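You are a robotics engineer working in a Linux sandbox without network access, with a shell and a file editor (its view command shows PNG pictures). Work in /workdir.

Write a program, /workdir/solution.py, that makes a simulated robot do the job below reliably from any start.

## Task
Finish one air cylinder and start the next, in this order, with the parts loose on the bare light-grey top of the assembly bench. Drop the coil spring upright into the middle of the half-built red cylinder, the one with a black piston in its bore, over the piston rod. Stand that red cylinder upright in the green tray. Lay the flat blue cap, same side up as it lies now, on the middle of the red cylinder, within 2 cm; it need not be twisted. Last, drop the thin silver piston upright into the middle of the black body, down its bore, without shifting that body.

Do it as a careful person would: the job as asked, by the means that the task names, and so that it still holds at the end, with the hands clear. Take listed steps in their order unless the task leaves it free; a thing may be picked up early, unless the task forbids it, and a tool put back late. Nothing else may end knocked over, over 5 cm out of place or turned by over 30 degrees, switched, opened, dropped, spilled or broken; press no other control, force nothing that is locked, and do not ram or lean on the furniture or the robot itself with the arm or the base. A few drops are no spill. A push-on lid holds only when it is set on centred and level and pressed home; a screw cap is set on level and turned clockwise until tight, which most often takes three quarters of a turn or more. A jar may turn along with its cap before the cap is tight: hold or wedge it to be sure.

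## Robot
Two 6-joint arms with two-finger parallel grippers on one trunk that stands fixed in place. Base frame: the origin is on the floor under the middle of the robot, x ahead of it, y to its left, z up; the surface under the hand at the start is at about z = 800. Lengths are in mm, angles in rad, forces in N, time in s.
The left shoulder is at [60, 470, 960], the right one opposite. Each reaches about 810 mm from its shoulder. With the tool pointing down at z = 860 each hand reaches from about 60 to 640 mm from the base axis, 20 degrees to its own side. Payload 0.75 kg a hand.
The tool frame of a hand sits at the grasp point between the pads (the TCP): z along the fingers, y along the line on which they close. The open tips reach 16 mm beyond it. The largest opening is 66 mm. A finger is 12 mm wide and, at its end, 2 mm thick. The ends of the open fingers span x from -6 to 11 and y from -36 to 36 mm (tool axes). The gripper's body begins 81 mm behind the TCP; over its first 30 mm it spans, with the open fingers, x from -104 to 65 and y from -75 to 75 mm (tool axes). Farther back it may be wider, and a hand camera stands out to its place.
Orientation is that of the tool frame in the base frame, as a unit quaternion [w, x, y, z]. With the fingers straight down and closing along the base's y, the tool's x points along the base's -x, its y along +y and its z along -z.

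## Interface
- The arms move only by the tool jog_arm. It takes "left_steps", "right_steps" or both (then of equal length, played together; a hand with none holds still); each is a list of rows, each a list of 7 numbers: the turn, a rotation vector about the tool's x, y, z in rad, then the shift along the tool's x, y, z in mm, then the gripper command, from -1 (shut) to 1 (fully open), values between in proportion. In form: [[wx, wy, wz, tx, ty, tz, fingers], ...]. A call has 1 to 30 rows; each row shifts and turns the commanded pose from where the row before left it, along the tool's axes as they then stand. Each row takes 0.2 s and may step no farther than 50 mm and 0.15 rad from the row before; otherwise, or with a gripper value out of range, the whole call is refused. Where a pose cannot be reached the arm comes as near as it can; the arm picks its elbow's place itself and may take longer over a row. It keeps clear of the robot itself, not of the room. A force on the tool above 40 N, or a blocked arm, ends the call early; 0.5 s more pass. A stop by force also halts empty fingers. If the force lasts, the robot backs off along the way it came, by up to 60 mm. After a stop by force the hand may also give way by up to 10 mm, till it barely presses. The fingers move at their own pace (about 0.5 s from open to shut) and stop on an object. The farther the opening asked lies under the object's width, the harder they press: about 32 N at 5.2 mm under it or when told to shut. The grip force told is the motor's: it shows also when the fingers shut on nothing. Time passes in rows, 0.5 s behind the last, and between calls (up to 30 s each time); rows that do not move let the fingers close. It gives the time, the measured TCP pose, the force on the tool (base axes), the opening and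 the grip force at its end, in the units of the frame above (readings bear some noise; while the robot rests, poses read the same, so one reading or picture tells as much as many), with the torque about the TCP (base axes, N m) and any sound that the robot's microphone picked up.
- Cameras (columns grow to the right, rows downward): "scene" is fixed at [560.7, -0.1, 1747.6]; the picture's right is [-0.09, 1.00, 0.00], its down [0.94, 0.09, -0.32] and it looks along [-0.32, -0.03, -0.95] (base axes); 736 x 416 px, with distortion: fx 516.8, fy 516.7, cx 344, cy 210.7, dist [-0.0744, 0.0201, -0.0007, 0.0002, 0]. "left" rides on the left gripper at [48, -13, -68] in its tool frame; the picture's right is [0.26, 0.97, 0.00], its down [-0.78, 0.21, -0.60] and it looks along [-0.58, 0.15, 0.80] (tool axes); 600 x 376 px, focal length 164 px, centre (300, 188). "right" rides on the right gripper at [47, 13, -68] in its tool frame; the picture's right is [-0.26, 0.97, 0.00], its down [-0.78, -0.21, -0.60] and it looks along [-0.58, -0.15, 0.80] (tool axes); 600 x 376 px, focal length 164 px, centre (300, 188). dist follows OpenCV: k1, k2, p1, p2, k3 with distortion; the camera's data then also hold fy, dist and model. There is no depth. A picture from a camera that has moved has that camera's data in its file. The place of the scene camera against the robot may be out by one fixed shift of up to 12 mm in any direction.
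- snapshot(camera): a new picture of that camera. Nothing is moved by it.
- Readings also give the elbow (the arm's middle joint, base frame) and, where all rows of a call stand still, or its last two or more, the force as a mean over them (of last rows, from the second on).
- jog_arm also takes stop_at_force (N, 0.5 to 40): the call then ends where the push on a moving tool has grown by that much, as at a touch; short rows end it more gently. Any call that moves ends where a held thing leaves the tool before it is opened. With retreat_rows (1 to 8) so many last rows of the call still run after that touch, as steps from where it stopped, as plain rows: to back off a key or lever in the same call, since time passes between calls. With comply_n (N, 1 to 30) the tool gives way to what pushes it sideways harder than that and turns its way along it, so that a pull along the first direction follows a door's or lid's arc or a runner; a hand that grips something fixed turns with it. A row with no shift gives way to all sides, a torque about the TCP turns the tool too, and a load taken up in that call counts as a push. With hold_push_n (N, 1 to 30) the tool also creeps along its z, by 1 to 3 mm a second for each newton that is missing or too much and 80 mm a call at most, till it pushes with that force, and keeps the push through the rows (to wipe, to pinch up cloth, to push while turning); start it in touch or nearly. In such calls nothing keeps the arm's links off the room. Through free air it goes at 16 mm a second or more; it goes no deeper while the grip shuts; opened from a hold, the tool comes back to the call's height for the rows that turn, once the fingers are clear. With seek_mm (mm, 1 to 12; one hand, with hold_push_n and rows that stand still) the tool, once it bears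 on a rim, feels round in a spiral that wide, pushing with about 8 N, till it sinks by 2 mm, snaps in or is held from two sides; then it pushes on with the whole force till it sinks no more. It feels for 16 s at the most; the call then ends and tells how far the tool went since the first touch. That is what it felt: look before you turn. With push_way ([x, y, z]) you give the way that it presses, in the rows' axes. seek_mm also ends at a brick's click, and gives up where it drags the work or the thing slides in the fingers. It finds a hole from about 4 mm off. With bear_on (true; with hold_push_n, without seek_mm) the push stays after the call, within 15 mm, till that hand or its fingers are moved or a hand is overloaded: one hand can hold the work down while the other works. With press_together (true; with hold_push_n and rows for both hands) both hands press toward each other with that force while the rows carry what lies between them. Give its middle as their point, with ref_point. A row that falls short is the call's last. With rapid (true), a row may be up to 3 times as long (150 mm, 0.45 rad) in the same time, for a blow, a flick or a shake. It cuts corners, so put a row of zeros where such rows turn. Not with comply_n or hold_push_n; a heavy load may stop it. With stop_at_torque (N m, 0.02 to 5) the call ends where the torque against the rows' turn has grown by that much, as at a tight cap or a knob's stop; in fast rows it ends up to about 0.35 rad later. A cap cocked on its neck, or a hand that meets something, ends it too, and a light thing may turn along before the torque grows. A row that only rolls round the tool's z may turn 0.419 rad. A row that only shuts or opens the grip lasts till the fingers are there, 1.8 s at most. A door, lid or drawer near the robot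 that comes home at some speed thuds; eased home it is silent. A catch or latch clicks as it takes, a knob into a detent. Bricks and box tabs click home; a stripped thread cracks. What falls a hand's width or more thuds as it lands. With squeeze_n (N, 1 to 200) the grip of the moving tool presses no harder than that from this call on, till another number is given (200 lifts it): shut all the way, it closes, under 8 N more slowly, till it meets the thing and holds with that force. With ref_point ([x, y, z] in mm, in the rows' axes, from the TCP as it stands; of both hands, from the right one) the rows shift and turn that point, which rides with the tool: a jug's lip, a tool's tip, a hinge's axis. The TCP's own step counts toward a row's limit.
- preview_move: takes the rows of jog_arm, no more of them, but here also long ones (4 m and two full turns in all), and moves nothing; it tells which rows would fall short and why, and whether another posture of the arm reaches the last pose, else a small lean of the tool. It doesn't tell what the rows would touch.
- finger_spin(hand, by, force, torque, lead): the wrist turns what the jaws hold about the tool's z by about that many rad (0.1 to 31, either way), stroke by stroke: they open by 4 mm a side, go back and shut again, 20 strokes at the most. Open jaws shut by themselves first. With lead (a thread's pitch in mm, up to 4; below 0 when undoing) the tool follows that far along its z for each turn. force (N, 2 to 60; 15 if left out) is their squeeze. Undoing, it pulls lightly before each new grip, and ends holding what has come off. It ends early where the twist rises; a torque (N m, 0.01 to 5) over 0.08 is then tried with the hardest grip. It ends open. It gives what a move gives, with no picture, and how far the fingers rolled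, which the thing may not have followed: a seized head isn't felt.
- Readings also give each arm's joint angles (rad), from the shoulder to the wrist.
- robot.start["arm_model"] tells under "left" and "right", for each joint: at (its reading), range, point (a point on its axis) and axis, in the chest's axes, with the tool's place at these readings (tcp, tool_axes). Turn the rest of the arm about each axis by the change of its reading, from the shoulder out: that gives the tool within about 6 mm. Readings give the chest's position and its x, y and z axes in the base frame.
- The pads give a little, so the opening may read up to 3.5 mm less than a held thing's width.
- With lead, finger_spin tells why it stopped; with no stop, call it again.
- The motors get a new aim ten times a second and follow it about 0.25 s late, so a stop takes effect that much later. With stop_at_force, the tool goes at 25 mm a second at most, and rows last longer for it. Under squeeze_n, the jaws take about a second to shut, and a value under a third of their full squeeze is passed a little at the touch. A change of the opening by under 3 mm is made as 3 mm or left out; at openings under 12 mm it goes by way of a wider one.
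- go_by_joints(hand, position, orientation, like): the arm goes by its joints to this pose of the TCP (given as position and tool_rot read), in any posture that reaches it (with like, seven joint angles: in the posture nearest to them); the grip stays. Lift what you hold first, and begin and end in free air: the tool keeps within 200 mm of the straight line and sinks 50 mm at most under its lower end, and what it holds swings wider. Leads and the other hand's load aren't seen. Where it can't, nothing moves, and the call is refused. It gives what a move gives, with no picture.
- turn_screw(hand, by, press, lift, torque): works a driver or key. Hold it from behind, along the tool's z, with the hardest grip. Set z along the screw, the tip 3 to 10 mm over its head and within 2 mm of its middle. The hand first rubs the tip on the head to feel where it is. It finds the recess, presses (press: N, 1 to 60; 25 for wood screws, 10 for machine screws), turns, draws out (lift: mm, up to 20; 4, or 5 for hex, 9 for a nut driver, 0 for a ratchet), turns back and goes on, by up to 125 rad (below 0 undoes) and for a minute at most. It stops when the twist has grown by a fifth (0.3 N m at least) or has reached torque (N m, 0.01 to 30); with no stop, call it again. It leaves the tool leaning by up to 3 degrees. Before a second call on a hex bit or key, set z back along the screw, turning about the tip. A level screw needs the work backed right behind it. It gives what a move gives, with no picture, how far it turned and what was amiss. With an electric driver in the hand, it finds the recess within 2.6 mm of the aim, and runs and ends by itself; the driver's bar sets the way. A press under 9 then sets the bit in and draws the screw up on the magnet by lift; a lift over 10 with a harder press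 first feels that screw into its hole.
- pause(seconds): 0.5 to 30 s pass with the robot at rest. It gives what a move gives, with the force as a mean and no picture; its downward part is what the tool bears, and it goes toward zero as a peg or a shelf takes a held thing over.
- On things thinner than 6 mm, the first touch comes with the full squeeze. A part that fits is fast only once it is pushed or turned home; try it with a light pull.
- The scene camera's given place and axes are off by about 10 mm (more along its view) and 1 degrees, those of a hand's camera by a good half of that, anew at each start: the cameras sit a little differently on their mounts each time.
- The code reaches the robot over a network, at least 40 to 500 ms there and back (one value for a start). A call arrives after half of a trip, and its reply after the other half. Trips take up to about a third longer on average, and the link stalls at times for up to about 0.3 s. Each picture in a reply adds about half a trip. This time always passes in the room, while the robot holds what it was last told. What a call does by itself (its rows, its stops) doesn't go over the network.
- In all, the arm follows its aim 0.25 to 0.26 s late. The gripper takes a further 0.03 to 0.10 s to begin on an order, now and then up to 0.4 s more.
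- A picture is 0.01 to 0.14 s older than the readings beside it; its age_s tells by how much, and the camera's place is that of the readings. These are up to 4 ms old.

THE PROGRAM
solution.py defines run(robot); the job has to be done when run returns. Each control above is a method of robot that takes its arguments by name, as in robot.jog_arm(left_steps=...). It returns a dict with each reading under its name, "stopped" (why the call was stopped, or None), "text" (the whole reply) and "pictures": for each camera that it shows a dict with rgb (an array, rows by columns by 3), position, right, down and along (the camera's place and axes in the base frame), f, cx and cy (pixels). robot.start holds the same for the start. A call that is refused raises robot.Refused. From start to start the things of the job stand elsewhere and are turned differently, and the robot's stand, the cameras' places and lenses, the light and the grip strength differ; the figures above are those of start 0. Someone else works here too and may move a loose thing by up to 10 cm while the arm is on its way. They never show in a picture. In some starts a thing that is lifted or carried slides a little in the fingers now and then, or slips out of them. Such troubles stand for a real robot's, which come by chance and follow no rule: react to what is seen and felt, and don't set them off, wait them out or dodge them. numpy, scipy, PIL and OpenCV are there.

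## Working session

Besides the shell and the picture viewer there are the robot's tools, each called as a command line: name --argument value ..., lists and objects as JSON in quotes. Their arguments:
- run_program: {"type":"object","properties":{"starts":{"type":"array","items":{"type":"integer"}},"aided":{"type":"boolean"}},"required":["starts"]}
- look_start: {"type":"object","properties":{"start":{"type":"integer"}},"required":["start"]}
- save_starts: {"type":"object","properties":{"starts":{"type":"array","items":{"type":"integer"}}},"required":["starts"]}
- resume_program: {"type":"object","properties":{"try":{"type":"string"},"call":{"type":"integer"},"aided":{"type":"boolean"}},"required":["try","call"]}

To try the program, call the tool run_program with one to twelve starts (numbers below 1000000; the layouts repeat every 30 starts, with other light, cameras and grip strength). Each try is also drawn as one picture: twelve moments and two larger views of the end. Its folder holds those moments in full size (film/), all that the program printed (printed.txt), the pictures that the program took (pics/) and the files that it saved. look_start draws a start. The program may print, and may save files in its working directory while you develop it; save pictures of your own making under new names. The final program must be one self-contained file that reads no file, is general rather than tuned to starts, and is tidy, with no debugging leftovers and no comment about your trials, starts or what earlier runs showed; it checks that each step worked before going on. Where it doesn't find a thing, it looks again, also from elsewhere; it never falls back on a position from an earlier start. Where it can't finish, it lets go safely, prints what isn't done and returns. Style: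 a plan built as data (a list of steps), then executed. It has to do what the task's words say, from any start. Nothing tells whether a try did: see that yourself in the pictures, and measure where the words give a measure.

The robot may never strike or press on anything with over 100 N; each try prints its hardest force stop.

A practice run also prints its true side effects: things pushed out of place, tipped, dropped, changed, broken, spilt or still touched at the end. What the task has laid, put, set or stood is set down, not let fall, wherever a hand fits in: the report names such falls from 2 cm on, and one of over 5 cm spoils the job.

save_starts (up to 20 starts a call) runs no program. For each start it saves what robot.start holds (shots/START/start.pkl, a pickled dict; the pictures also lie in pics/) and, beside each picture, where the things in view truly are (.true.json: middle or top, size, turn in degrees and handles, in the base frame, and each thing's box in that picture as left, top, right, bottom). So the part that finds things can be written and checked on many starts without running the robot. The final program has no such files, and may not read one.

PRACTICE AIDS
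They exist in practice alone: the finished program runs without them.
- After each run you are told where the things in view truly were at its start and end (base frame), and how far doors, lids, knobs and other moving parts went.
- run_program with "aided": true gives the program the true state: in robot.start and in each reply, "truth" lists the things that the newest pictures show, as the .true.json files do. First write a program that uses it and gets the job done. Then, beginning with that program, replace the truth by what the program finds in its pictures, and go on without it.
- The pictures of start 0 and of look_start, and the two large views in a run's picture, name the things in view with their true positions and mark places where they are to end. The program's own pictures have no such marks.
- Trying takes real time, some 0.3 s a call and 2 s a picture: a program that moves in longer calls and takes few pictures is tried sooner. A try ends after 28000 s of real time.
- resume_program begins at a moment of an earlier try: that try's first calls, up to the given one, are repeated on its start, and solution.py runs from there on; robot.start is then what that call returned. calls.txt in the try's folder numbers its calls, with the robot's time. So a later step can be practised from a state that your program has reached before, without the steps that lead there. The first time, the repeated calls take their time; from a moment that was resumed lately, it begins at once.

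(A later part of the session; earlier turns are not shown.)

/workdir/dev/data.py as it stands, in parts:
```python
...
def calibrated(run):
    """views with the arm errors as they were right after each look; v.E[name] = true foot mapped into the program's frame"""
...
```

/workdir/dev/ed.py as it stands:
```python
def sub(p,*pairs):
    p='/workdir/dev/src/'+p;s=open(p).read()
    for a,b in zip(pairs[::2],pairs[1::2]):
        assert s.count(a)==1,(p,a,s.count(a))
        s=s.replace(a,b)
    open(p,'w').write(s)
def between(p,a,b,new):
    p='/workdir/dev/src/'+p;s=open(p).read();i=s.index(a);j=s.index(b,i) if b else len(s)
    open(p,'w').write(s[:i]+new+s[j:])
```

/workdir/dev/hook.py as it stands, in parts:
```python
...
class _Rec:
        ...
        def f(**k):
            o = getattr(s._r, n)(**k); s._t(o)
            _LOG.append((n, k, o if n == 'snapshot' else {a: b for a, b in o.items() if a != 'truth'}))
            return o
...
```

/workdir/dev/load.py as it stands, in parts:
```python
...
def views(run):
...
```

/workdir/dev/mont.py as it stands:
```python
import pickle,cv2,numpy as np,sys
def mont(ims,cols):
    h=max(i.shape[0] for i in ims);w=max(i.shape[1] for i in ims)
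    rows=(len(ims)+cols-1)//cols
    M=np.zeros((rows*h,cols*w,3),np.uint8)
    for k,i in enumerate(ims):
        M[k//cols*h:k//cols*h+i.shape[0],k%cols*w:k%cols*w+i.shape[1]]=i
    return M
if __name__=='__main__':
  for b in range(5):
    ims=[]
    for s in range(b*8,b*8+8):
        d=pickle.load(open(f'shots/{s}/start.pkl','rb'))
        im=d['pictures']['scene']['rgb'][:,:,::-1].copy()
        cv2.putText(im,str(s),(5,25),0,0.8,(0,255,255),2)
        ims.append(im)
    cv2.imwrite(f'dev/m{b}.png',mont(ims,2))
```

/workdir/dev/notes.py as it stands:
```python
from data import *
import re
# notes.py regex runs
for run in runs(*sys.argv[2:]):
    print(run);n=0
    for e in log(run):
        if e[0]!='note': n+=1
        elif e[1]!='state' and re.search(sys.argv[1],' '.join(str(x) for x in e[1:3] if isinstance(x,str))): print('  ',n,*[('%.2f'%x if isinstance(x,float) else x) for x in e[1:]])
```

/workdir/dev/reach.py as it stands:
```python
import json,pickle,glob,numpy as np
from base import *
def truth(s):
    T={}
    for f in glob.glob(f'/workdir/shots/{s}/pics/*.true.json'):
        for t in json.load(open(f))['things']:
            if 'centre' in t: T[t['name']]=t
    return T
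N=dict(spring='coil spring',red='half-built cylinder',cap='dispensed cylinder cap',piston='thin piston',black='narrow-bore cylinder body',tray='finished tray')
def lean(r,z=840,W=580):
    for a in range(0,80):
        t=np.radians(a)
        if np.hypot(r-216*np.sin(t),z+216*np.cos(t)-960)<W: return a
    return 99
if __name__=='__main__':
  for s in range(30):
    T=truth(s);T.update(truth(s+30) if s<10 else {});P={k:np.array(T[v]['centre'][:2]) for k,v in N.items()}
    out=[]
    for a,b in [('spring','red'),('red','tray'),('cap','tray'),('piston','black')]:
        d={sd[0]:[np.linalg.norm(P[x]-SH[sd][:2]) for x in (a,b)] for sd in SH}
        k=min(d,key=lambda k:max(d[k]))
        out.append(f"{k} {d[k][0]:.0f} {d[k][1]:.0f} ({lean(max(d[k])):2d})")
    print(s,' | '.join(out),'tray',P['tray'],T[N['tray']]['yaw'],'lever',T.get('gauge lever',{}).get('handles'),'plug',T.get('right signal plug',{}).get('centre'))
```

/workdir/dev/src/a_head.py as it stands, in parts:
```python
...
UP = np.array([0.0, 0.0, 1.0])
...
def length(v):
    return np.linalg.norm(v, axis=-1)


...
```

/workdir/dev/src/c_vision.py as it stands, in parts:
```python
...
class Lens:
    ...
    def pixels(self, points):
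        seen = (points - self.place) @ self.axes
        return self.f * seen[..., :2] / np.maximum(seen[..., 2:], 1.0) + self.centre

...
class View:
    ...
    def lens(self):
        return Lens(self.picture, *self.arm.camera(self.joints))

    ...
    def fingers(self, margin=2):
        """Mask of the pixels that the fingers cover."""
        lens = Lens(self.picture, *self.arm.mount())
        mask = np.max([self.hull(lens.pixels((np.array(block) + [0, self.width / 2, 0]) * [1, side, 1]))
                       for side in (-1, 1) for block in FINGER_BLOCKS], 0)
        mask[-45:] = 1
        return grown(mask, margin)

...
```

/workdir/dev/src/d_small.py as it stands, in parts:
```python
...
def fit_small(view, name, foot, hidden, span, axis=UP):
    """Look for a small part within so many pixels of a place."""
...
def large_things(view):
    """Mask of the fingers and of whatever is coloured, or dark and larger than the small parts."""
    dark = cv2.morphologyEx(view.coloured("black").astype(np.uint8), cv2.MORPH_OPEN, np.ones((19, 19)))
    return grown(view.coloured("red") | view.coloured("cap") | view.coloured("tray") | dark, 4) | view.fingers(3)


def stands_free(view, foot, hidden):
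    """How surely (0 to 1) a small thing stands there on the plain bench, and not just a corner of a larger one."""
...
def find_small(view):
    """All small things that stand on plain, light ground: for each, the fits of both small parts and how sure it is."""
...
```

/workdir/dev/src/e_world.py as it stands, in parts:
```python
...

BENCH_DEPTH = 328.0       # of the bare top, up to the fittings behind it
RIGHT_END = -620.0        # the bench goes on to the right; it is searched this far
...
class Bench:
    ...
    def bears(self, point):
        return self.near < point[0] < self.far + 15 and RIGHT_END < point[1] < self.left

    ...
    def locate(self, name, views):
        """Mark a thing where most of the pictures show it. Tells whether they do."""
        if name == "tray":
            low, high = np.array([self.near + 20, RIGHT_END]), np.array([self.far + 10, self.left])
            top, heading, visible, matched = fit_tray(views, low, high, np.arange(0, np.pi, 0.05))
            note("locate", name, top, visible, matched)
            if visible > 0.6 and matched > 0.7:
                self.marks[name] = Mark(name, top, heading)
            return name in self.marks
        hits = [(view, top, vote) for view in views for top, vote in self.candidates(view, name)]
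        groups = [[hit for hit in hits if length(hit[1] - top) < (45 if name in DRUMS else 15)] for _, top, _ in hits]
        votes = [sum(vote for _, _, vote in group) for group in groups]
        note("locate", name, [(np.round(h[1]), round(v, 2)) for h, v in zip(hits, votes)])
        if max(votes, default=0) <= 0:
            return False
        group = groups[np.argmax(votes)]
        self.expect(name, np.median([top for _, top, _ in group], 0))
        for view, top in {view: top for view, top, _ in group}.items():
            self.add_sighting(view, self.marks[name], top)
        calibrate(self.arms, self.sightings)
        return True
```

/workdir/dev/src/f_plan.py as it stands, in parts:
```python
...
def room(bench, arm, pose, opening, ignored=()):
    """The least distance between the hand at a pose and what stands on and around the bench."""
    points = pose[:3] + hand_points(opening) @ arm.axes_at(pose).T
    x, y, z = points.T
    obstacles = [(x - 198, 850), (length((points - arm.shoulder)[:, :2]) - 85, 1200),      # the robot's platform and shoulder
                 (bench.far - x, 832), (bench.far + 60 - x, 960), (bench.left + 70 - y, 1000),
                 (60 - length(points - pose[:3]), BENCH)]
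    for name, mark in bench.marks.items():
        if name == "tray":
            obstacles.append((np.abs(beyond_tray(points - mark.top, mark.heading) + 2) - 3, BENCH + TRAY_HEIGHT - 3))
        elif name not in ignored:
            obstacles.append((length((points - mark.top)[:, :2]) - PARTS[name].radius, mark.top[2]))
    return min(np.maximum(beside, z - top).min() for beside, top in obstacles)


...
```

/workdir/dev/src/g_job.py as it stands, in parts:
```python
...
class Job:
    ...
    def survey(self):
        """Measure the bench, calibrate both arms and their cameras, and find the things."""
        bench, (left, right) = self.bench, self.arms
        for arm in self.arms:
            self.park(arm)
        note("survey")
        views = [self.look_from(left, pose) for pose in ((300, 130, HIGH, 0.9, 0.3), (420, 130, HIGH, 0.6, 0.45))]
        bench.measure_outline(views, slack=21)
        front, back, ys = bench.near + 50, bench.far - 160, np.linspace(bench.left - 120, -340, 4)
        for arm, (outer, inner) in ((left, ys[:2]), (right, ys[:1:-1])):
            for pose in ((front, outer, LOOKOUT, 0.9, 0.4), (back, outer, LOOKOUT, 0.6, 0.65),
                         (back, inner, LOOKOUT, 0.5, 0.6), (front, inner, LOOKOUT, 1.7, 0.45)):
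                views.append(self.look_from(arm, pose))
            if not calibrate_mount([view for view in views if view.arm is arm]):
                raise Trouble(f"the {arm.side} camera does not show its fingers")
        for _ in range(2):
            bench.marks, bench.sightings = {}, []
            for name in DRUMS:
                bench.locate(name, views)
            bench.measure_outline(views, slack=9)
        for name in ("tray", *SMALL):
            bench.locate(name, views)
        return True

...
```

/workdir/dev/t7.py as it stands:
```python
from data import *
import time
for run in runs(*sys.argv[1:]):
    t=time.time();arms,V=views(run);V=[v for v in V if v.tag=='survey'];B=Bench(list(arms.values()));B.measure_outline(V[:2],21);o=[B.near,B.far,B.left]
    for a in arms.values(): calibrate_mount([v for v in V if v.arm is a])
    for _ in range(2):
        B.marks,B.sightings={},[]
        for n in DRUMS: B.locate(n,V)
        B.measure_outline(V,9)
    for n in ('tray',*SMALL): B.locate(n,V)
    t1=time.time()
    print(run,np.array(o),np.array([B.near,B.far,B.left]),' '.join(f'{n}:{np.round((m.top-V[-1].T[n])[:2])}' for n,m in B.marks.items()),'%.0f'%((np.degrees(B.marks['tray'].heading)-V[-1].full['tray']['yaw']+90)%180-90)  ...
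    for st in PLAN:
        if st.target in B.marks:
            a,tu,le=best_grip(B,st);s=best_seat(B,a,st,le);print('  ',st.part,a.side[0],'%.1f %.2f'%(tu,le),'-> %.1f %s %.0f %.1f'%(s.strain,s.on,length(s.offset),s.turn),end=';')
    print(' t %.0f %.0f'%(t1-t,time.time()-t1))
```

run_program --starts '[58,60,61,62,63,64,65,66,67,68,69]' --aided true

```text
start 58: the program ran to its end; ended at 380 s after 306 calls; force stops 0; side effects: none; picture: runs/019_start58/film.png
truly, at the start (base frame, mm): coil spring middle [455.0, 182.0, 807.0], turned -180.0 degrees; half-built cylinder middle [525.0, 151.0, 812.0], turned -90.0 degrees; finished tray top [584.0, -71.0, 803.0], turned -94.0 degrees; dispensed cylinder cap middle [354.0, 115.0, 804.0], turned -13.0 degrees; thin piston middle [449.0, 327.0, 810.0], turned -101.0 degrees; narrow-bore cylinder body middle [614.0, 277.0, 811.0], turned -97.0 degrees; wide piston middle [525.0, 151.0, 813.0], turned -105.0 degrees; finished tray middle [584.0, -71.0, 807.0], turned -94.0 degrees
truly, at the end (base frame, mm): half-built cylinder middle [592.0, -24.0, 816.0], turned -104.0 degrees; finished tray top [584.0, -71.0, 803.0], turned -94.0 degrees; dispensed cylinder cap middle [592.0, -24.0, 830.0], turned -29.0 degrees; thin piston middle [613.0, 277.0, 813.0], turned -111.0 degrees; narrow-bore cylinder body middle [613.0, 277.0, 811.0], turned -97.0 degrees
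truly, parts that move: right plug front thumb screw turns from 0 (shut) to 270 (open) degrees: 0 at the start, 0 to 0 on the way, 0 at the end; right plug rear thumb screw turns from 0 (shut) to 270 (open) degrees: 0 at the start, 0 to 0 on the way, 0 at the end; gauge lever turns from 0 (shut) to 55 (open) degrees: -0 at the start, -0 to -0 on the way, -0 at the end; spring shuttle slides from 0 (shut) to 76 (open) mm: 0 at the start, 0 to 0 on the way, 0 at the end; right clamp knob turns from 0 (shut) to 90 (open) degrees: 0 at the start, 0 to 0 on the way, 0 at the end
While trying to drop the coil spring into the red cylinder: the spring part was not at its place.
calls 307 pics 44 cpu 18

start 60: the program ran to its end; ended at 368 s after 277 calls; force stops 0; side effects: none; picture: runs/019_start60/film.png
truly, at the start (base frame, mm): coil spring middle [526.0, 78.0, 807.0], turned -141.0 degrees; half-built cylinder middle [475.0, 50.0, 812.0], turned -90.0 degrees; finished tray top [448.0, -218.0, 803.0], turned 133.0 degrees; dispensed cylinder cap middle [299.0, 30.0, 804.0], turned 59.0 degrees; thin piston middle [282.0, 207.0, 810.0], turned -44.0 degrees; narrow-bore cylinder body middle [501.0, 213.0, 811.0], turned 100.0 degrees; finished tray middle [448.0, -218.0, 807.0], turned 133.0 degrees; wide piston middle [475.0, 50.0, 813.0], turned -105.0 degrees; gauge lever middle [657.0, -323.0, 940.0], turned to -0.0 degrees (shut 0.0, open 55.0); right signal plug middle [707.0, -38.0, 851.0], turned -90.0 degrees
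truly, at the end (base frame, mm): half-built cylinder middle [457.0, -214.0, 816.0], turned -116.0 degrees; finished tray top [448.0, -218.0, 803.0], turned 133.0 degrees; dispensed cylinder cap middle [457.0, -214.0, 830.0], turned 26.0 degrees; thin piston middle [500.0, 214.0, 813.0], turned -24.0 degrees; narrow-bore cylinder body middle [500.0, 213.0, 811.0], turned 100.0 degrees; finished tray middle [448.0, -218.0, 807.0], turned 133.0 degrees; gauge lever middle [657.0, -323.0, 940.0], turned to -0.0 degrees (shut 0.0, open 55.0)
truly, parts that move: gauge lever turns from 0 (shut) to 55 (open) degrees: -0 at the start, -0 to -0 on the way, -0 at the end; left plug front thumb screw turns from 0 (shut) to 270 (open) degrees: 0 at the start, 0 to 0 on the way, 0 at the end; right plug front thumb screw turns from 0 (shut) to 270 (open) degrees: 0 at the start, 0 to 0 on the way, 0 at the end; right plug rear thumb screw turns from 0 (shut) to 270 (open) degrees: 0 at the start, 0 to 0 on the way, 0 at the end; gauge foot slides from 0 (shut) to 58 (open) mm: -0 at the start, -0 to -0 on the way, -0 at the end
calls 278 pics 42 cpu 16

start 61: the program ran to its end; ended at 1559 s after 621 calls; force stops 0; side effects: none; picture: runs/019_start61/film.png
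truly, at the start (base frame, mm): coil spring middle [587.0, 287.0, 807.0], turned -75.0 degrees; half-built cylinder middle [475.0, 188.0, 812.0], turned -90.0 degrees; finished tray top [437.0, 22.0, 803.0], turned -3.0 degrees; dispensed cylinder cap middle [290.0, 146.0, 804.0], turned 42.0 degrees; thin piston middle [344.0, 320.0, 810.0], turned 112.0 degrees; narrow-bore cylinder body middle [428.0, 393.0, 811.0], turned 157.0 degrees; finished tray middle [437.0, 22.0, 807.0], turned -3.0 degrees; wide piston middle [475.0, 188.0, 813.0], turned -105.0 degrees; left plug front thumb screw middle [684.0, 367.0, 860.0], turned to 0.0 degrees (shut 0.0, open 270.0); wide-bore cylinder body middle [697.0, 565.0, 981.0], turned -78.0 degrees; left signal plug middle [707.0, 367.0, 851.0], turned -90.0 degrees; left plug rear thumb screw middle [730.0, 367.0, 860.0], turned to 0.0 degrees (shut 0.0, open 270.0); left signal cable middle [740.0, 401.0, 858.0]; workpiece pallet middle [755.0, 598.0, 954.0], turned -90.0 degrees; right signal plug middle [707.0, 12.0, 851.0], turned -90.0 degrees
truly, at the end (base frame, mm): coil spring middle [587.0, 287.0, 807.0], turned -75.0 degrees; half-built cylinder middle [475.0, 188.0, 812.0], turned -90.0 degrees; finished tray top [437.0, 22.0, 803.0], turned -3.0 degrees; dispensed cylinder cap middle [290.0, 146.0, 804.0], turned 42.0 degrees; thin piston middle [344.0, 320.0, 810.0], turned 112.0 degrees; narrow-bore cylinder body middle [428.0, 393.0, 811.0], turned 157.0 degrees; wide piston middle [475.0, 188.0, 813.0], turned -105.0 degrees
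truly, parts that move: left plug front thumb screw turns from 0 (shut) to 270 (open) degrees: 0 at the start, 0 to 0 on the way, 0 at the end; left plug rear thumb screw turns from 0 (shut) to 270 (open) degrees: 0 at the start, 0 to 0 on the way, 0 at the end; gauge lever turns from 0 (shut) to 55 (open) degrees: -0 at the start, -0 to -0 on the way, -0 at the end; right plug front thumb screw turns from 0 (shut) to 270 (open) degrees: 0 at the start, 0 to 0 on the way, 0 at the end; gauge foot slides from 0 (shut) to 58 (open) mm: -0 at the start, -0 to -0 on the way, -0 at the end; leak tester guard turns from 0 (shut) to 100 (open) degrees: 0 at the start, 0 to 0 on the way, 0 at the end; right plug rear thumb screw turns from 0 (shut) to 270 (open) degrees: 0 at the start, 0 to 0 on the way, 0 at the end; parts scale tare button slides from 0 (shut) to 2 (open) mm: -0 at the start, -0 to -0 on the way, -0 at the end
While trying to drop the coil spring into the red cylinder: the spring part is nowhere to be seen.
While trying to drop the coil spring into the red cylinder: the spring part is nowhere to be seen.
While trying to drop the coil spring into the red cylinder: the spring part is nowhere to be seen.
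While trying to drop the coil spring into the red cylinder: the spring part is nowhere to be seen.
While trying to drop the coil spring into the red cylinder: the spring part is nowhere to be seen.
While trying to drop the coil spring into the red cylinder: the spring part is nowhere to be seen.
While trying to drop the coil spring into the red cylinder: the spring part is nowhere to be seen.
While trying to drop the coil spring into the red cylinder: the spring part is nowhere to be seen.
While trying to drop the coil spring into the red cylinder: the spring part is nowhere to be seen.
While trying to drop the coil spring into the red cylinder: the spring part is nowhere to be seen.
While trying to drop the coil spring into the red cylinder: the spring part is nowhere to be seen.
While trying to drop the coil spring into the red cylinder: the spring part is nowhere to be seen.
While trying to drop the coil spring into the red cylinder: the spring part is nowhere to be seen.
While trying to drop the coil spring into the red cylinder: the spring part is nowhere to be seen.
While trying to drop the coil spring into the red cylinder: the spring part is nowhere to be seen.
While trying to drop the coil spring into the red cylinder: the spring part is nowhere to be seen.
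Not done: drop the coil spring into the red cylinder.
Not done: stand the red cylinder in the green tray.
Not done: lay the blue cap on the red cylinder.
Not done: drop the thin piston into the black body.
calls 622 pics 202 cpu 168

start 62: the program ran to its end; ended at 395 s after 277 calls; force stops 0; side effects: none; picture: runs/019_start62/film.png
truly, at the start (base frame, mm): coil spring middle [530.0, -171.0, 807.0], turned 82.0 degrees; half-built cylinder middle [475.0, -161.0, 812.0], turned -90.0 degrees; finished tray top [525.0, -468.0, 803.0], turned -109.0 degrees; dispensed cylinder cap middle [492.0, -224.0, 804.0], turned -10.0 degrees; thin piston middle [365.0, 42.0, 810.0], turned -88.0 degrees; narrow-bore cylinder body middle [519.0, -33.0, 811.0], turned -33.0 degrees; wide piston middle [475.0, -161.0, 813.0], turned -105.0 degrees; right plug front thumb screw middle [684.0, -88.0, 860.0], turned to 0.0 degrees (shut 0.0, open 270.0); gauge lever middle [657.0, -373.0, 940.0], turned to -0.0 degrees (shut 0.0, open 55.0); right signal plug middle [707.0, -88.0, 851.0], turned -90.0 degrees; finished tray middle [525.0, -468.0, 807.0], turned -109.0 degrees; right plug rear thumb screw middle [730.0, -88.0, 860.0], turned to 0.0 degrees (shut 0.0, open 270.0); right signal cable middle [741.0, -61.0, 862.0]; gauge zero key middle [710.0, -417.0, 961.0], slid to -0.0 (shut 0.0, open 3.0); left plug front thumb screw middle [684.0, 267.0, 860.0], turned to 0.0 degrees (shut 0.0, open 270.0)
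truly, at the end (base frame, mm): coil spring middle [530.0, -467.0, 819.0], turned 50.0 degrees; half-built cylinder middle [531.0, -466.0, 816.0], turned -126.0 degrees; finished tray top [525.0, -468.0, 803.0], turned -108.0 degrees; dispensed cylinder cap middle [531.0, -466.0, 830.0], turned -38.0 degrees; thin piston middle [520.0, -33.0, 813.0], turned -100.0 degrees; narrow-bore cylinder body middle [519.0, -33.0, 811.0], turned -34.0 degrees; wide piston middle [530.0, -466.0, 817.0], turned -141.0 degrees; finished tray middle [525.0, -468.0, 807.0], turned -108.0 degrees; gauge lever middle [657.0, -373.0, 940.0], turned to -0.0 degrees (shut 0.0, open 55.0)
truly, parts that move: right plug front thumb screw turns from 0 (shut) to 270 (open) degrees: 0 at the start, 0 to 0 on the way, 0 at the end; gauge lever turns from 0 (shut) to 55 (open) degrees: -0 at the start, -0 to -0 on the way, -0 at the end; right plug rear thumb screw turns from 0 (shut) to 270 (open) degrees: 0 at the start, 0 to 0 on the way, 0 at the end; gauge zero key slides from 0 (shut) to 3 (open) mm: -0 at the start, -0 to -0 on the way, -0 at the end; left plug front thumb screw turns from 0 (shut) to 270 (open) degrees: 0 at the start, 0 to 0 on the way, 0 at the end; left plug rear thumb screw turns from 0 (shut) to 270 (open) degrees: 0 at the start, 0 to 0 on the way, 0 at the end; gauge foot slides from 0 (shut) to 58 (open) mm: -0 at the start, -0 to -0 on the way, -0 at the end; leak tester guard turns from 0 (shut) to 100 (open) degrees: 0 at the start, 0 to 0 on the way, 0 at the end
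calls 278 pics 43 cpu 19

start 63: the program ran to its end; ended at 342 s after 303 calls; force stops 0; side effects: none; picture: runs/019_start63/film.png
truly, at the start (base frame, mm): coil spring middle [503.0, 410.0, 807.0], turned -150.0 degrees; half-built cylinder middle [425.0, 205.0, 812.0], turned -90.0 degrees; finished tray top [432.0, -31.0, 803.0], turned -2.0 degrees; dispensed cylinder cap middle [278.0, 143.0, 804.0], turned -123.0 degrees; thin piston middle [367.0, 208.0, 810.0], turned 160.0 degrees; narrow-bore cylinder body middle [397.0, 411.0, 811.0], turned -35.0 degrees; gauge lever middle [607.0, -272.0, 940.0], turned to -0.0 degrees (shut 0.0, open 55.0); wide piston middle [425.0, 205.0, 813.0], turned -105.0 degrees; wide-bore cylinder body middle [647.0, 565.0, 981.0], turned -78.0 degrees; leak tester guard middle [666.0, -430.0, 867.0], turned to 0.0 degrees (shut 0.0, open 100.0); test key middle [656.0, -490.0, 845.0], slid to -0.0 (shut 0.0, open 3.0); left signal plug middle [657.0, 367.0, 851.0], turned -90.0 degrees; left signal cable middle [690.0, 401.0, 858.0]; gauge foot middle [658.0, -307.0, 848.0], slid to -0.0 (shut 0.0, open 58.0); parts scale middle [553.0, -710.0, 809.0], turned -90.0 degrees; parts scale tare button middle [467.0, -765.0, 819.0], slid to -0.0 (shut 0.0, open 2.0)
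truly, at the end (base frame, mm): half-built cylinder middle [431.0, -30.0, 816.0], turned -106.0 degrees; finished tray top [432.0, -31.0, 803.0], turned -2.0 degrees; dispensed cylinder cap middle [431.0, -30.0, 830.0], turned -122.0 degrees; thin piston middle [397.0, 410.0, 813.0], turned -167.0 degrees; narrow-bore cylinder body middle [398.0, 411.0, 811.0], turned -35.0 degrees; gauge lever middle [607.0, -272.0, 940.0], turned to -0.0 degrees (shut 0.0, open 55.0); wide-bore cylinder body middle [647.0, 565.0, 981.0], turned -78.0 degrees
truly, parts that move: gauge lever turns from 0 (shut) to 55 (open) degrees: -0 at the start, -0 to -0 on the way, -0 at the end; leak tester guard turns from 0 (shut) to 100 (open) degrees: 0 at the start, 0 to 0 on the way, 0 at the end; test key slides from 0 (shut) to 3 (open) mm: -0 at the start, -0 to -0 on the way, -0 at the end; gauge foot slides from 0 (shut) to 58 (open) mm: -0 at the start, -0 to -0 on the way, -0 at the end; parts scale tare button slides from 0 (shut) to 2 (open) mm: -0 at the start, -0 to -0 on the way, -0 at the end; belt selector turns from -50 (shut) to 50 (open) degrees: 0 at the start, 0 to 0 on the way, 0 at the end; right plug front thumb screw turns from 0 (shut) to 270 (open) degrees: 0 at the start, 0 to 0 on the way, 0 at the end; left plug front thumb screw turns from 0 (shut) to 270 (open) degrees: 0 at the start, 0 to 0 on the way, 0 at the end
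While trying to drop the thin piston into the black body: the piston part was not at its place.
calls 304 pics 47 cpu 21

start 64: the program ran to its end; ended at 443 s after 322 calls; force stops 0; side effects: none; picture: runs/019_start64/film.png
truly, at the start (base frame, mm): coil spring middle [354.0, 223.0, 807.0], turned -18.0 degrees; half-built cylinder middle [425.0, 212.0, 812.0], turned -90.0 degrees; finished tray top [417.0, -19.0, 803.0], turned 18.0 degrees; dispensed cylinder cap middle [262.0, 226.0, 804.0], turned 111.0 degrees; thin piston middle [215.0, 385.0, 810.0], turned -73.0 degrees; narrow-bore cylinder body middle [352.0, 398.0, 811.0], turned 158.0 degrees; finished tray middle [417.0, -19.0, 807.0], turned 18.0 degrees; wide piston middle [425.0, 212.0, 813.0], turned -105.0 degrees; right signal plug middle [657.0, 12.0, 851.0], turned -90.0 degrees; left signal plug middle [657.0, 367.0, 851.0], turned -90.0 degrees; right signal cable middle [691.0, 39.0, 862.0]; wide-bore cylinder body middle [648.0, 565.0, 981.0], turned -78.0 degrees; gauge lever middle [607.0, -273.0, 940.0], turned to -0.0 degrees (shut 0.0, open 55.0); left signal cable middle [690.0, 401.0, 858.0]
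truly, at the end (base frame, mm): half-built cylinder middle [416.0, -22.0, 816.0], turned -109.0 degrees; finished tray top [417.0, -19.0, 803.0], turned 18.0 degrees; dispensed cylinder cap middle [416.0, -22.0, 830.0], turned -19.0 degrees; thin piston middle [351.0, 397.0, 813.0], turned 126.0 degrees; narrow-bore cylinder body middle [352.0, 398.0, 811.0], turned 158.0 degrees; gauge lever middle [607.0, -273.0, 940.0], turned to -0.0 degrees (shut 0.0, open 55.0)
truly, parts that move: gauge lever turns from 0 (shut) to 55 (open) degrees: -0 at the start, -0 to -0 on the way, -0 at the end; right plug front thumb screw turns from 0 (shut) to 270 (open) degrees: 0 at the start, 0 to 0 on the way, 0 at the end; gauge foot slides from 0 (shut) to 58 (open) mm: -0 at the start, -0 to -0 on the way, -0 at the end; left plug front thumb screw turns from 0 (shut) to 270 (open) degrees: 0 at the start, 0 to 0 on the way, 0 at the end
While trying to drop the thin piston into the black body: the piston part is nowhere to be seen.
calls 323 pics 59 cpu 29

start 65: the program ran to its end; ended at 375 s after 321 calls; force stops 0; side effects: none; picture: runs/019_start65/film.png
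truly, at the start (base frame, mm): coil spring middle [334.0, 45.0, 807.0], turned 127.0 degrees; half-built cylinder middle [360.0, -23.0, 812.0], turned -90.0 degrees; finished tray top [455.0, -339.0, 803.0], turned 23.0 degrees; dispensed cylinder cap middle [290.0, -127.0, 804.0], turned 61.0 degrees; thin piston middle [263.0, -57.0, 810.0], turned -4.0 degrees; narrow-bore cylinder body middle [418.0, 143.0, 811.0], turned -48.0 degrees; wide piston middle [360.0, -23.0, 813.0], turned -105.0 degrees; finished tray middle [455.0, -339.0, 807.0], turned 23.0 degrees; gauge lever middle [657.0, -323.0, 940.0], turned to -0.0 degrees (shut 0.0, open 55.0); gauge zero key middle [710.0, -367.0, 961.0], slid to -0.0 (shut 0.0, open 3.0); gauge foot middle [708.0, -357.0, 848.0], slid to -0.0 (shut 0.0, open 58.0); right plug front thumb screw middle [684.0, -38.0, 860.0], turned to 0.0 degrees (shut 0.0, open 270.0); right signal plug middle [707.0, -38.0, 851.0], turned -90.0 degrees; left plug front thumb screw middle [684.0, 317.0, 860.0], turned to 0.0 degrees (shut 0.0, open 270.0); right plug rear thumb screw middle [730.0, -38.0, 860.0], turned to 0.0 degrees (shut 0.0, open 270.0); right signal cable middle [741.0, -11.0, 862.0]
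truly, at the end (base frame, mm): half-built cylinder middle [455.0, -342.0, 816.0], turned -129.0 degrees; finished tray top [455.0, -339.0, 803.0], turned 23.0 degrees; dispensed cylinder cap middle [455.0, -342.0, 830.0], turned 21.0 degrees; thin piston middle [420.0, 142.0, 813.0], turned 9.0 degrees; narrow-bore cylinder body middle [419.0, 142.0, 811.0], turned -48.0 degrees; finished tray middle [455.0, -339.0, 807.0], turned 23.0 degrees; gauge lever middle [657.0, -323.0, 940.0], turned to -0.0 degrees (shut 0.0, open 55.0)
truly, parts that move: gauge lever turns from 0 (shut) to 55 (open) degrees: -0 at the start, -0 to -0 on the way, -0 at the end; gauge zero key slides from 0 (shut) to 3 (open) mm: -0 at the start, -0 to -0 on the way, -0 at the end; gauge foot slides from 0 (shut) to 58 (open) mm: -0 at the start, -0 to -0 on the way, -0 at the end; right plug front thumb screw turns from 0 (shut) to 270 (open) degrees: 0 at the start, 0 to 0 on the way, 0 at the end; left plug front thumb screw turns from 0 (shut) to 270 (open) degrees: 0 at the start, 0 to 0 on the way, 0 at the end; right plug rear thumb screw turns from 0 (shut) to 270 (open) degrees: 0 at the start, 0 to 0 on the way, 0 at the end; leak tester guard turns from 0 (shut) to 100 (open) degrees: 0 at the start, 0 to 0 on the way, 0 at the end; left plug rear thumb screw turns from 0 (shut) to 270 (open) degrees: 0 at the start, 0 to 0 on the way, 0 at the end
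While trying to drop the coil spring into the red cylinder: the spring part was not at its place.
While trying to lay the blue cap on the red cylinder: the red part was not at its place.
calls 322 pics 50 cpu 25

start 66: the program ran to its end; ended at 671 s after 543 calls; force stops 0; side effects: piston silver tipped; picture: runs/019_start66/film.png
truly, at the start (base frame, mm): coil spring middle [410.0, -176.0, 807.0], turned 137.0 degrees; half-built cylinder middle [475.0, -163.0, 812.0], turned -90.0 degrees; finished tray top [464.0, -314.0, 803.0], turned -119.0 degrees; dispensed cylinder cap middle [290.0, -299.0, 804.0], turned 165.0 degrees; thin piston middle [523.0, -30.0, 810.0], turned 98.0 degrees; narrow-bore cylinder body middle [561.0, 90.0, 811.0], turned -108.0 degrees; finished tray middle [464.0, -314.0, 807.0], turned -119.0 degrees; wide piston middle [475.0, -163.0, 813.0], turned -105.0 degrees; gauge lever middle [657.0, -372.0, 940.0], turned to -0.0 degrees (shut 0.0, open 55.0); gauge zero key middle [710.0, -417.0, 961.0], slid to -0.0 (shut 0.0, open 3.0); right signal plug middle [707.0, -88.0, 851.0], turned -90.0 degrees; gauge foot middle [708.0, -407.0, 848.0], slid to -0.0 (shut 0.0, open 58.0); right signal cable middle [741.0, -61.0, 862.0]; left signal plug middle [707.0, 267.0, 851.0], turned -90.0 degrees
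truly, at the end (base frame, mm): half-built cylinder middle [466.0, -314.0, 816.0], turned -94.0 degrees; finished tray top [464.0, -314.0, 803.0], turned -119.0 degrees; dispensed cylinder cap middle [466.0, -314.0, 830.0], turned 150.0 degrees; thin piston middle [445.0, 107.0, 806.0], turned -52.0 degrees; narrow-bore cylinder body middle [562.0, 90.0, 811.0], turned -108.0 degrees; finished tray middle [464.0, -314.0, 807.0], turned -119.0 degrees; gauge lever middle [657.0, -372.0, 940.0], turned to -0.0 degrees (shut 0.0, open 55.0)
truly, parts that move: gauge lever turns from 0 (shut) to 55 (open) degrees: -0 at the start, -0 to -0 on the way, -0 at the end; gauge zero key slides from 0 (shut) to 3 (open) mm: -0 at the start, -0 to -0 on the way, -0 at the end; gauge foot slides from 0 (shut) to 58 (open) mm: -0 at the start, -0 to -0 on the way, -0 at the end; right plug front thumb screw turns from 0 (shut) to 270 (open) degrees: 0 at the start, 0 to 0 on the way, 0 at the end; right plug rear thumb screw turns from 0 (shut) to 270 (open) degrees: 0 at the start, 0 to 0 on the way, 0 at the end; leak tester guard turns from 0 (shut) to 100 (open) degrees: 0 at the start, 0 to 0 on the way, 0 at the end; test key slides from 0 (shut) to 3 (open) mm: -0 at the start, -0 to -0 on the way, -0 at the end; spring shuttle slides from 0 (shut) to 76 (open) mm: 0 at the start, 0 to 0 on the way, 0 at the end
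While trying to drop the coil spring into the red cylinder: the spring part was not at its place.
While trying to drop the thin piston into the black body: the black part was not at its place.
While trying to drop the thin piston into the black body: the black part was not at its place.
While trying to drop the thin piston into the black body: the black part was not at its place.
While trying to drop the thin piston into the black body: the black part was not at its place.
While trying to drop the thin piston into the black body: the black part was not at its place.
While trying to drop the thin piston into the black body: the black part was not at its place.
While trying to drop the thin piston into the black body: the black part was not at its place.
While trying to drop the thin piston into the black body: the black part was not at its place.
While trying to drop the thin piston into the black body: the black part was not at its place.
While trying to drop the thin piston into the black body: the left arm stopped (stopped in row 8 (left hand): the held thing left the tool; the commanded pose is now the measured one).
While trying to drop the thin piston into the black body: the piston part slipped out of the fingers.
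While trying to drop the thin piston into the black body: the piston part is nowhere to be seen.
While trying to drop the thin piston into the black body: the piston part is nowhere to be seen.
While trying to drop the thin piston into the black body: the piston part was not at its place.
While trying to drop the thin piston into the black body: the piston part was not at its place.
Not done: drop the thin piston into the black body.
calls 544 pics 140 cpu 66

start 67: the program ran to its end; ended at 414 s after 273 calls; force stops 0; side effects: none; picture: runs/019_start67/film.png
truly, at the start (base frame, mm): coil spring middle [453.0, 77.0, 807.0], turned 23.0 degrees; half-built cylinder middle [494.0, -23.0, 812.0], turned -90.0 degrees; finished tray top [489.0, -290.0, 803.0], turned -115.0 degrees; dispensed cylinder cap middle [310.0, -176.0, 804.0], turned 130.0 degrees; thin piston middle [333.0, 1.0, 810.0], turned -91.0 degrees; narrow-bore cylinder body middle [436.0, 161.0, 811.0], turned 62.0 degrees; wide piston middle [494.0, -23.0, 813.0], turned -105.0 degrees; finished tray middle [489.0, -290.0, 807.0], turned -115.0 degrees
truly, at the end (base frame, mm): half-built cylinder middle [494.0, -289.0, 816.0], turned -113.0 degrees; finished tray top [489.0, -290.0, 803.0], turned -115.0 degrees; dispensed cylinder cap middle [494.0, -289.0, 830.0], turned 103.0 degrees; thin piston middle [438.0, 158.0, 813.0], turned -53.0 degrees; narrow-bore cylinder body middle [437.0, 159.0, 811.0], turned 65.0 degrees; finished tray middle [489.0, -290.0, 807.0], turned -115.0 degrees
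truly, parts that move: right plug front thumb screw turns from 0 (shut) to 270 (open) degrees: 0 at the start, 0 to 0 on the way, 0 at the end; right plug rear thumb screw turns from 0 (shut) to 270 (open) degrees: 0 at the start, 0 to 0 on the way, 0 at the end; gauge lever turns from 0 (shut) to 55 (open) degrees: -0 at the start, -0 to -0 on the way, -0 at the end; gauge zero key slides from 0 (shut) to 3 (open) mm: -0 at the start, -0 to -0 on the way, -0 at the end; gauge foot slides from 0 (shut) to 58 (open) mm: -0 at the start, -0 to -0 on the way, -0 at the end; leak tester guard turns from 0 (shut) to 100 (open) degrees: 0 at the start, 0 to 0 on the way, 0 at the end
calls 274 pics 42 cpu 17

start 68: the program ran to its end; ended at 400 s after 282 calls; force stops 0; side effects: none; picture: runs/019_start68/film.png
truly, at the start (base frame, mm): coil spring middle [475.0, 8.0, 807.0], turned 133.0 degrees; half-built cylinder middle [475.0, -58.0, 812.0], turned -90.0 degrees; finished tray top [470.0, -234.0, 803.0], turned 42.0 degrees; dispensed cylinder cap middle [305.0, -87.0, 804.0], turned 57.0 degrees; thin piston middle [269.0, 115.0, 810.0], turned 154.0 degrees; narrow-bore cylinder body middle [435.0, 122.0, 811.0], turned 63.0 degrees; wide piston middle [475.0, -58.0, 813.0], turned -105.0 degrees; finished tray middle [470.0, -234.0, 807.0], turned 42.0 degrees; right plug front thumb screw middle [684.0, -238.0, 860.0], turned to 0.0 degrees (shut 0.0, open 270.0); wide-bore cylinder body middle [697.0, 315.0, 981.0], turned -78.0 degrees; left signal plug middle [707.0, 117.0, 851.0], turned -90.0 degrees; right signal plug middle [707.0, -238.0, 851.0], turned -90.0 degrees; left signal cable middle [740.0, 151.0, 858.0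]
truly, at the end (base frame, mm): half-built cylinder middle [470.0, -234.0, 816.0], turned -105.0 degrees; finished tray top [470.0, -234.0, 803.0], turned 42.0 degrees; dispensed cylinder cap middle [470.0, -234.0, 830.0], turned 29.0 degrees; thin piston middle [435.0, 123.0, 813.0], turned 148.0 degrees; narrow-bore cylinder body middle [435.0, 122.0, 811.0], turned 63.0 degrees; finished tray middle [470.0, -234.0, 807.0], turned 42.0 degrees; gauge lever middle [657.0, -522.0, 940.0], turned to -0.0 degrees (shut 0.0, open 55.0)
truly, parts that move: right plug front thumb screw turns from 0 (shut) to 270 (open) degrees: 0 at the start, 0 to 0 on the way, 0 at the end; gauge lever turns from 0 (shut) to 55 (open) degrees: -0 at the start, -0 to -0 on the way, -0 at the end; gauge foot slides from 0 (shut) to 58 (open) mm: -0 at the start, -0 to -0 on the way, -0 at the end; spring shuttle slides from 0 (shut) to 76 (open) mm: 0 at the start, 0 to 0 on the way, 0 at the end
calls 283 pics 44 cpu 20

start 69: the program ran to its end; ended at 364 s after 304 calls; force stops 0; side effects: none; picture: runs/019_start69/film.png
truly, at the start (base frame, mm): coil spring middle [541.0, 164.0, 807.0], turned 15.0 degrees; half-built cylinder middle [525.0, -22.0, 812.0], turned -90.0 degrees; finished tray top [540.0, -297.0, 803.0], turned 162.0 degrees; dispensed cylinder cap middle [471.0, -140.0, 804.0], turned 13.0 degrees; thin piston middle [531.0, 34.0, 810.0], turned 51.0 degrees; narrow-bore cylinder body middle [460.0, 174.0, 811.0], turned -2.0 degrees; finished tray middle [540.0, -297.0, 807.0], turned 162.0 degrees; wide piston middle [525.0, -22.0, 813.0], turned -105.0 degrees; gauge lever middle [707.0, -273.0, 940.0], turned to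 -0.0 degrees (shut 0.0, open 55.0); gauge zero key middle [760.0, -317.0, 961.0], slid to -0.0 (shut 0.0, open 3.0); gauge foot middle [758.0, -307.0, 848.0], slid to -0.0 (shut 0.0, open 58.0); right signal plug middle [757.0, 12.0, 851.0], turned -90.0 degrees
truly, at the end (base frame, mm): half-built cylinder middle [535.0, -294.0, 816.0], turned -119.0 degrees; finished tray top [540.0, -297.0, 803.0], turned 162.0 degrees; dispensed cylinder cap middle [535.0, -294.0, 830.0], turned -4.0 degrees; thin piston middle [461.0, 174.0, 813.0], turned 60.0 degrees; narrow-bore cylinder body middle [460.0, 174.0, 811.0], turned -2.0 degrees; finished tray middle [540.0, -297.0, 807.0], turned 162.0 degrees
truly, parts that move: gauge lever turns from 0 (shut) to 55 (open) degrees: -0 at the start, -0 to -0 on the way, -0 at the end; gauge zero key slides from 0 (shut) to 3 (open) mm: -0 at the start, -0 to -0 on the way, -0 at the end; gauge foot slides from 0 (shut) to 58 (open) mm: -0 at the start, -0 to -0 on the way, -0 at the end; leak tester guard turns from 0 (shut) to 100 (open) degrees: 0 at the start, 0 to 0 on the way, 0 at the end; test key slides from 0 (shut) to 3 (open) mm: -0 at the start, -0 to -0 on the way, -0 at the end; right plug front thumb screw turns from 0 (shut) to 270 (open) degrees: 0 at the start, 0 to 0 on the way, 0 at the end; right plug rear thumb screw turns from 0 (shut) to 270 (open) degrees: 0 at the start, 0 to 0 on the way, 0 at the end; left plug front thumb screw turns from 0 (shut) to 270 (open) degrees: 0 at the start, 0 to 0 on the way, 0 at the end
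calls 305 pics 44 cpu 17
```

```bash
cd /workdir/dev; cat sn.py; python notes.py 'outline' 019_start61 019_start63 019_start64 019_start66 | cut -c1-150; python notes.py 'seen|seat|locate|pick' 019_start66 | grep -A60 'pick piston' | grep -v 'seen red\|seen cap' | cut -c1-170 | head -40
```

```text
from load import *
import re
# sn.py regex cols scale half runs...
pat,cols,sc,h=sys.argv[1],int(sys.argv[2]),float(sys.argv[3]),int(sys.argv[4]);ims=[]
for run in sys.argv[5:]:
    arms,V=views(run)
    for e in log(run):
        if e[:2]==('note','mount'): arms[e[2]].mount_error=e[3]
    for i,v in enumerate(V):
        if re.search(pat,f'{i} {v.tag}'):
            c=Lens(v.picture,*v.arm.mount()).pixels(np.zeros(3)).round()
            im=cv2.resize(cv2.getRectSubPix(v.picture['rgb'][:,:,::-1].copy(),(2*h+1,2*h+1),(c[0],c[1]-h//4)),None,fx=sc,fy=sc,interpolation=cv2.INTER_CUBIC) if h else cv2.resize(v.picture['rgb'][:,:,::-1],None,fx=sc,fy=sc,interpolation=cv2.INTER_AREA)
            cv2.putText(im,f'{run.split("start")[1]}:{i} {v.arm.side[0]} {v.tag}',(3,14),0,0.45,(0,255,255),1);ims.append(im)
cv2.imwrite('a.png',mont(ims[:64],cols))
019_start61
   13 outline 262.00 590.00 488.00
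   32 outline 237.00 565.00 444.00
   32 outline 237.00 565.00 445.00
019_start63
   12 outline 170.00 498.00 436.00
   31 outline 194.00 522.00 458.00
   31 outline 194.00 522.00 459.00
019_start64
   13 outline 226.00 554.00 439.00
   32 outline 180.00 508.00 443.00
   32 outline 180.00 508.00 444.00
019_start66
   13 outline 240.00 568.00 364.00
   32 outline 242.00 570.00 350.00
   32 outline 242.00 570.00 350.00
   213 pick piston left 0.20 0.65
   218 seen black [ 1.85  0.96 -1.74] 0.68
   218 seen piston [0.47 0.1  0.  ] 0.73 0.37
   222 seen piston [0.75 0.25 0.  ] 0.56 0.29
   229 seen piston [ 0.2  -0.45  0.  ] 0.63 0.25
   245 seen black [0.88 0.13 0.15] 0.32
   246 seat (np.float64(1.8262760150418458), 'black', array([0., 0., 0.]), np.float64(0.30000000000000004))
   248 seen black [ 0.16 -0.12 -0.53] 0.61
   256 locate black []
   259 locate black []
   261 locate black []
   263 locate black []
   265 locate black []
   267 locate black [(array([564.,  91., 821.]), np.float64(0.48))]
   267 seat (np.float64(1.8262760150418458), 'black', array([0., 0., 0.]), np.float64(0.30000000000000004))
   269 seen black [ 0.9  -1.24 -0.08] 0.62
   277 locate black []
   280 locate black [(array([568.,  90., 815.]), np.float64(0.53))]
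   280 seat (np.float64(1.8262760150418458), 'black', array([0., 0., 0.]), np.float64(0.30000000000000004))
   282 seen black [ 1.54 -1.05 -0.17] 0.62
   293 locate black []
   296 locate black []
   298 locate black []
   300 locate black []
   302 locate black []
   304 locate black []
   306 locate black []
   308 locate black []
   310 locate black []
   312 locate black []
   314 locate black [(array([567.,  90., 821.]), np.float64(0.4))]
   314 seat (np.float64(1.8262760150418458), 'black', array([0., 0., 0.]), np.float64(0.30000000000000004))
   316 seen black [-0.95 -0.11  0.03] 0.64
   325 locate black []
   328 locate black [(array([564.,  92., 821.]), np.float64(0.56))]
   328 seat (np.float64(1.8262760150418458), 'black', array([0., 0., 0.]), np.float64(0.30000000000000004))
   330 seen black [ 0.16 -0.63  0.45] 0.64
   336 locate black []
   339 locate black []
   341 locate black []
```

```bash
cd /workdir/dev; cat > m2.py <<'E'
from load import *
# m2.py cols scale run:i,j,k ...
cols,sc=int(sys.argv[1]),float(sys.argv[2]);ims=[]
for a in sys.argv[3:]:
    run,ks=a.split(':');arms,V=views(run)
    for k in ks.split(','):
        if k.lstrip('-').isdigit(): i=int(k)%len(V)
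        else: i=next(i for i,v in enumerate(V) if v.tag==k)
        v=V[i];im=cv2.resize(v.picture['rgb'][:,:,::-1],None,fx=sc,fy=sc,interpolation=cv2.INTER_AREA)
        cv2.putText(im,f'{run.split("start")[1]}:{i} {v.arm.side[0]} {v.tag}',(3,14),0,0.45,(0,255,255),1);ims.append(im)
cv2.imwrite('a.png',mont(ims,cols))
E
python m2.py 3 1 019_start66:piston6,piston7,-1 019_start61:1,3 019_start64:0
```

```text
(no output)
```

View /workdir/dev/a.png

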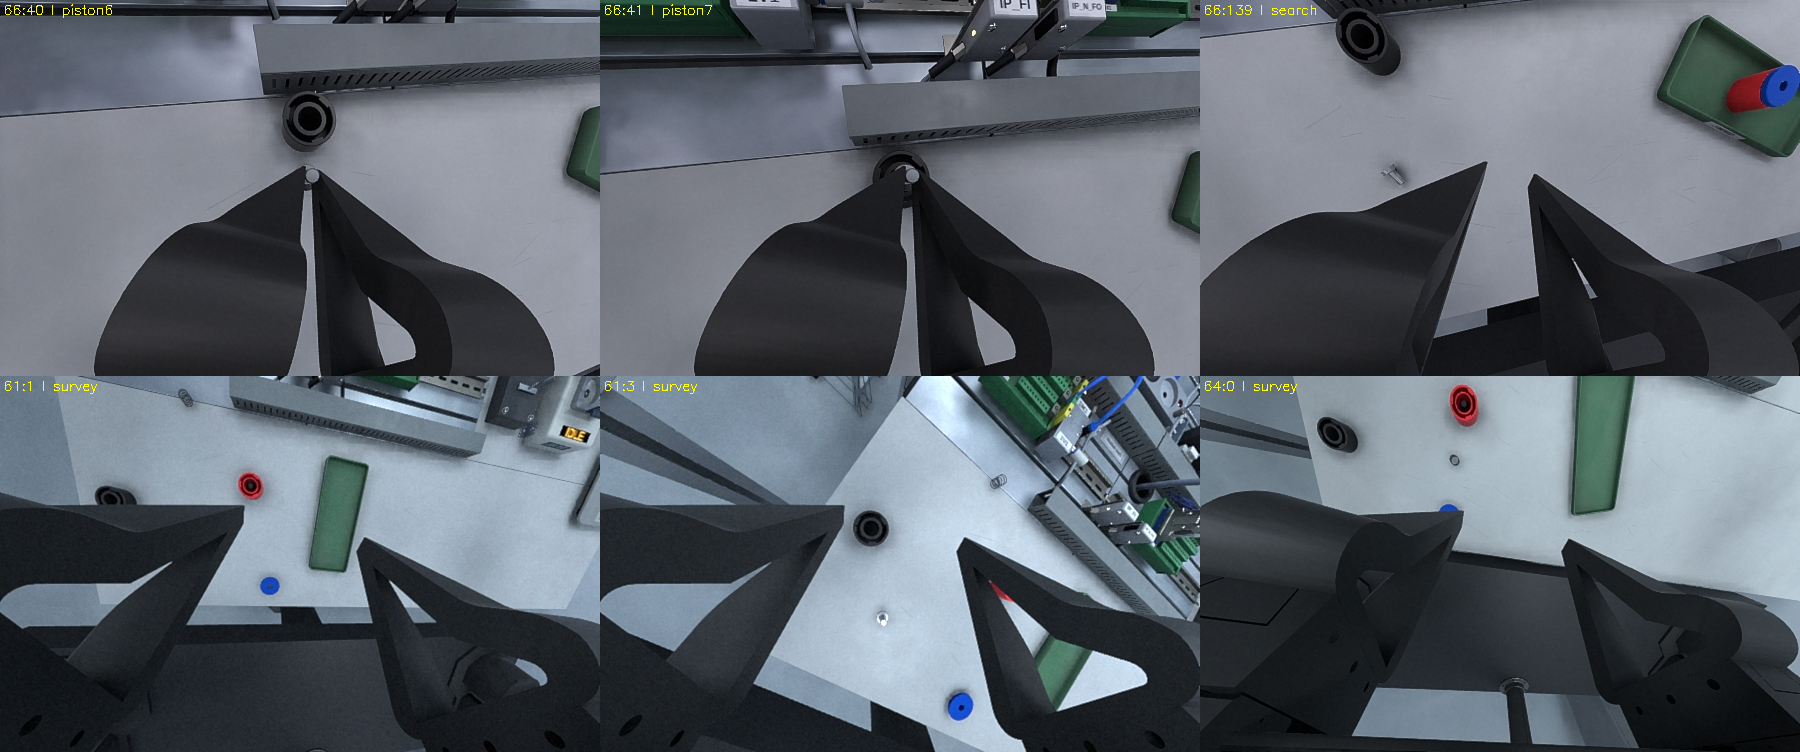

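```bash
cd /workdir/dev; python - <<'E'
from ed import *
sub('e_world.py','BENCH_DEPTH = 328.0','BENCH_DEPTH = 350.0','< self.far + 15 and','< self.far + 8 and','self.far + 10, self.left','self.far - 12, self.left')
sub('f_plan.py','(bench.far - x, 832), (bench.far + 60 - x, 960)','(bench.far - 10 - x, 832), (bench.far + 38 - x, 960)')
sub('g_job.py','bench.far - 160','bench.far - 175')
E
python t7.py 019_start61 019_start63 019_start64 019_start66; python notes.py 'locate spring|locate piston' 019_start64 | cut -c1-200
cat > o3.py <<'E'
from data import *
run,n=sys.argv[1:3];V=calibrated(run)
for i,v in enumerate(V[:int(sys.argv[3])]):
    if n not in v.E or v.tag not in('survey','search'): continue
    L=v.lens();p=L.pixels(v.E[n]+6*UP)
    if 0<p[0]<600 and 0<p[1]<376 and not v.fingers()[int(p[1]),int(p[0])]:
        h=large_things(v);f=fit_small(v,n,v.E[n],h,9)
        print(i,v.tag,p.round(),'d %.0f'%length(v.E[n]-L.place),'score %.2f'%f.score,'free %.2f'%stands_free(v,f.foot,h),[(np.round(s.foot[:2]),round(s.score,2),round(q.score,2),round(su,2)) for s,q,su in find_small(v) if length(s.foot-v.E[n])<25])
E
python o3.py 019_start61 spring 24; python o3.py 019_start64 piston 52
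```

```text
019_start61 [262. 612. 488.] [237. 587. 445.] red:[ -0. -10.] black:[ 3. -8.] cap:[-1. -7.] tray:[-3. -9.] spring:[  3. -12.] piston:[ 2. -7.] -2
019_start64
   32 locate spring [(array([345., 215., 814.]), np.float64(0.74)), (array([345., 215., 814.]), np.float64(0.74)), (array([345., 215., 814.]), np.float64(0.74)), (array([344., 214., 814.]), np.float64
   32 locate piston [(array([346., 216., 821.]), np.float64(-0.74)), (array([346., 213., 821.]), np.float64(-0.74)), (array([346., 213., 821.]), np.float64(-0.74)), (array([341., 214., 821.]), np.floa
   210 locate piston []
   212 locate piston []
   214 locate piston []
   216 locate piston []
   218 locate piston []
   220 locate piston []
   225 locate piston []
   230 locate piston []
   235 locate piston []
   240 locate piston []
   245 locate piston []
   250 locate piston []
   252 locate piston []
   254 locate piston []
   256 locate piston []
   258 locate piston []
   260 locate piston [(array([208., 380., 821.]), np.float64(0.32)), (array([208., 379., 821.]), np.float64(0.32))]
1 survey [186.  23.] d 397 score 0.78 free 0.85 []
2 survey [516.  16.] d 368 score 0.51 free 0.66 [(array([590., 275.]), np.float64(0.51), np.float64(0.27), np.float64(0.67))]
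3 survey [397. 106.] d 298 score 0.63 free 0.97 [(array([590., 275.]), np.float64(0.64), np.float64(0.57), np.float64(0.97))]
7 survey [  1. 249.] d 698 score 0.69 free 0.00 []
8 survey [85. 64.] d 495 score 0.52 free 0.63 []
11 search [41. 91.] d 460 score 0.47 free 0.00 []
21 search [469. 158.] d 308 score 0.64 free 0.88 [(array([591., 283.]), np.float64(0.65), np.float64(0.45), np.float64(0.87))]
8 survey [  5. 251.] d 584 score 0.75 free 0.00 []
44 search [36. 62.] d 313 score 0.33 free 0.67 []
49 search [137.  75.] d 255 score 0.62 free 0.52 [(array([207., 380.]), np.float64(0.2), np.float64(0.51), np.float64(0.49)), (array([207., 380.]), np.float64(0.2), np.float64(0.61), np.float64(0.51))]Traceback (most recent call last):
  File "/workdir/dev/t7.py", line 15, in <module>
    a,tu,le=best_grip(B,st);s=best_seat(B,a,st,le);print('  ',st.part,a.side[0],'%.1f %.2f'%(tu,le),'-> %.1f %s %.0f %.1f'%(s.strain,s.on,length(s.offset),s.turn),end=';')
    ^^^^^^^
TypeError: cannot unpack non-iterable NoneType object
```

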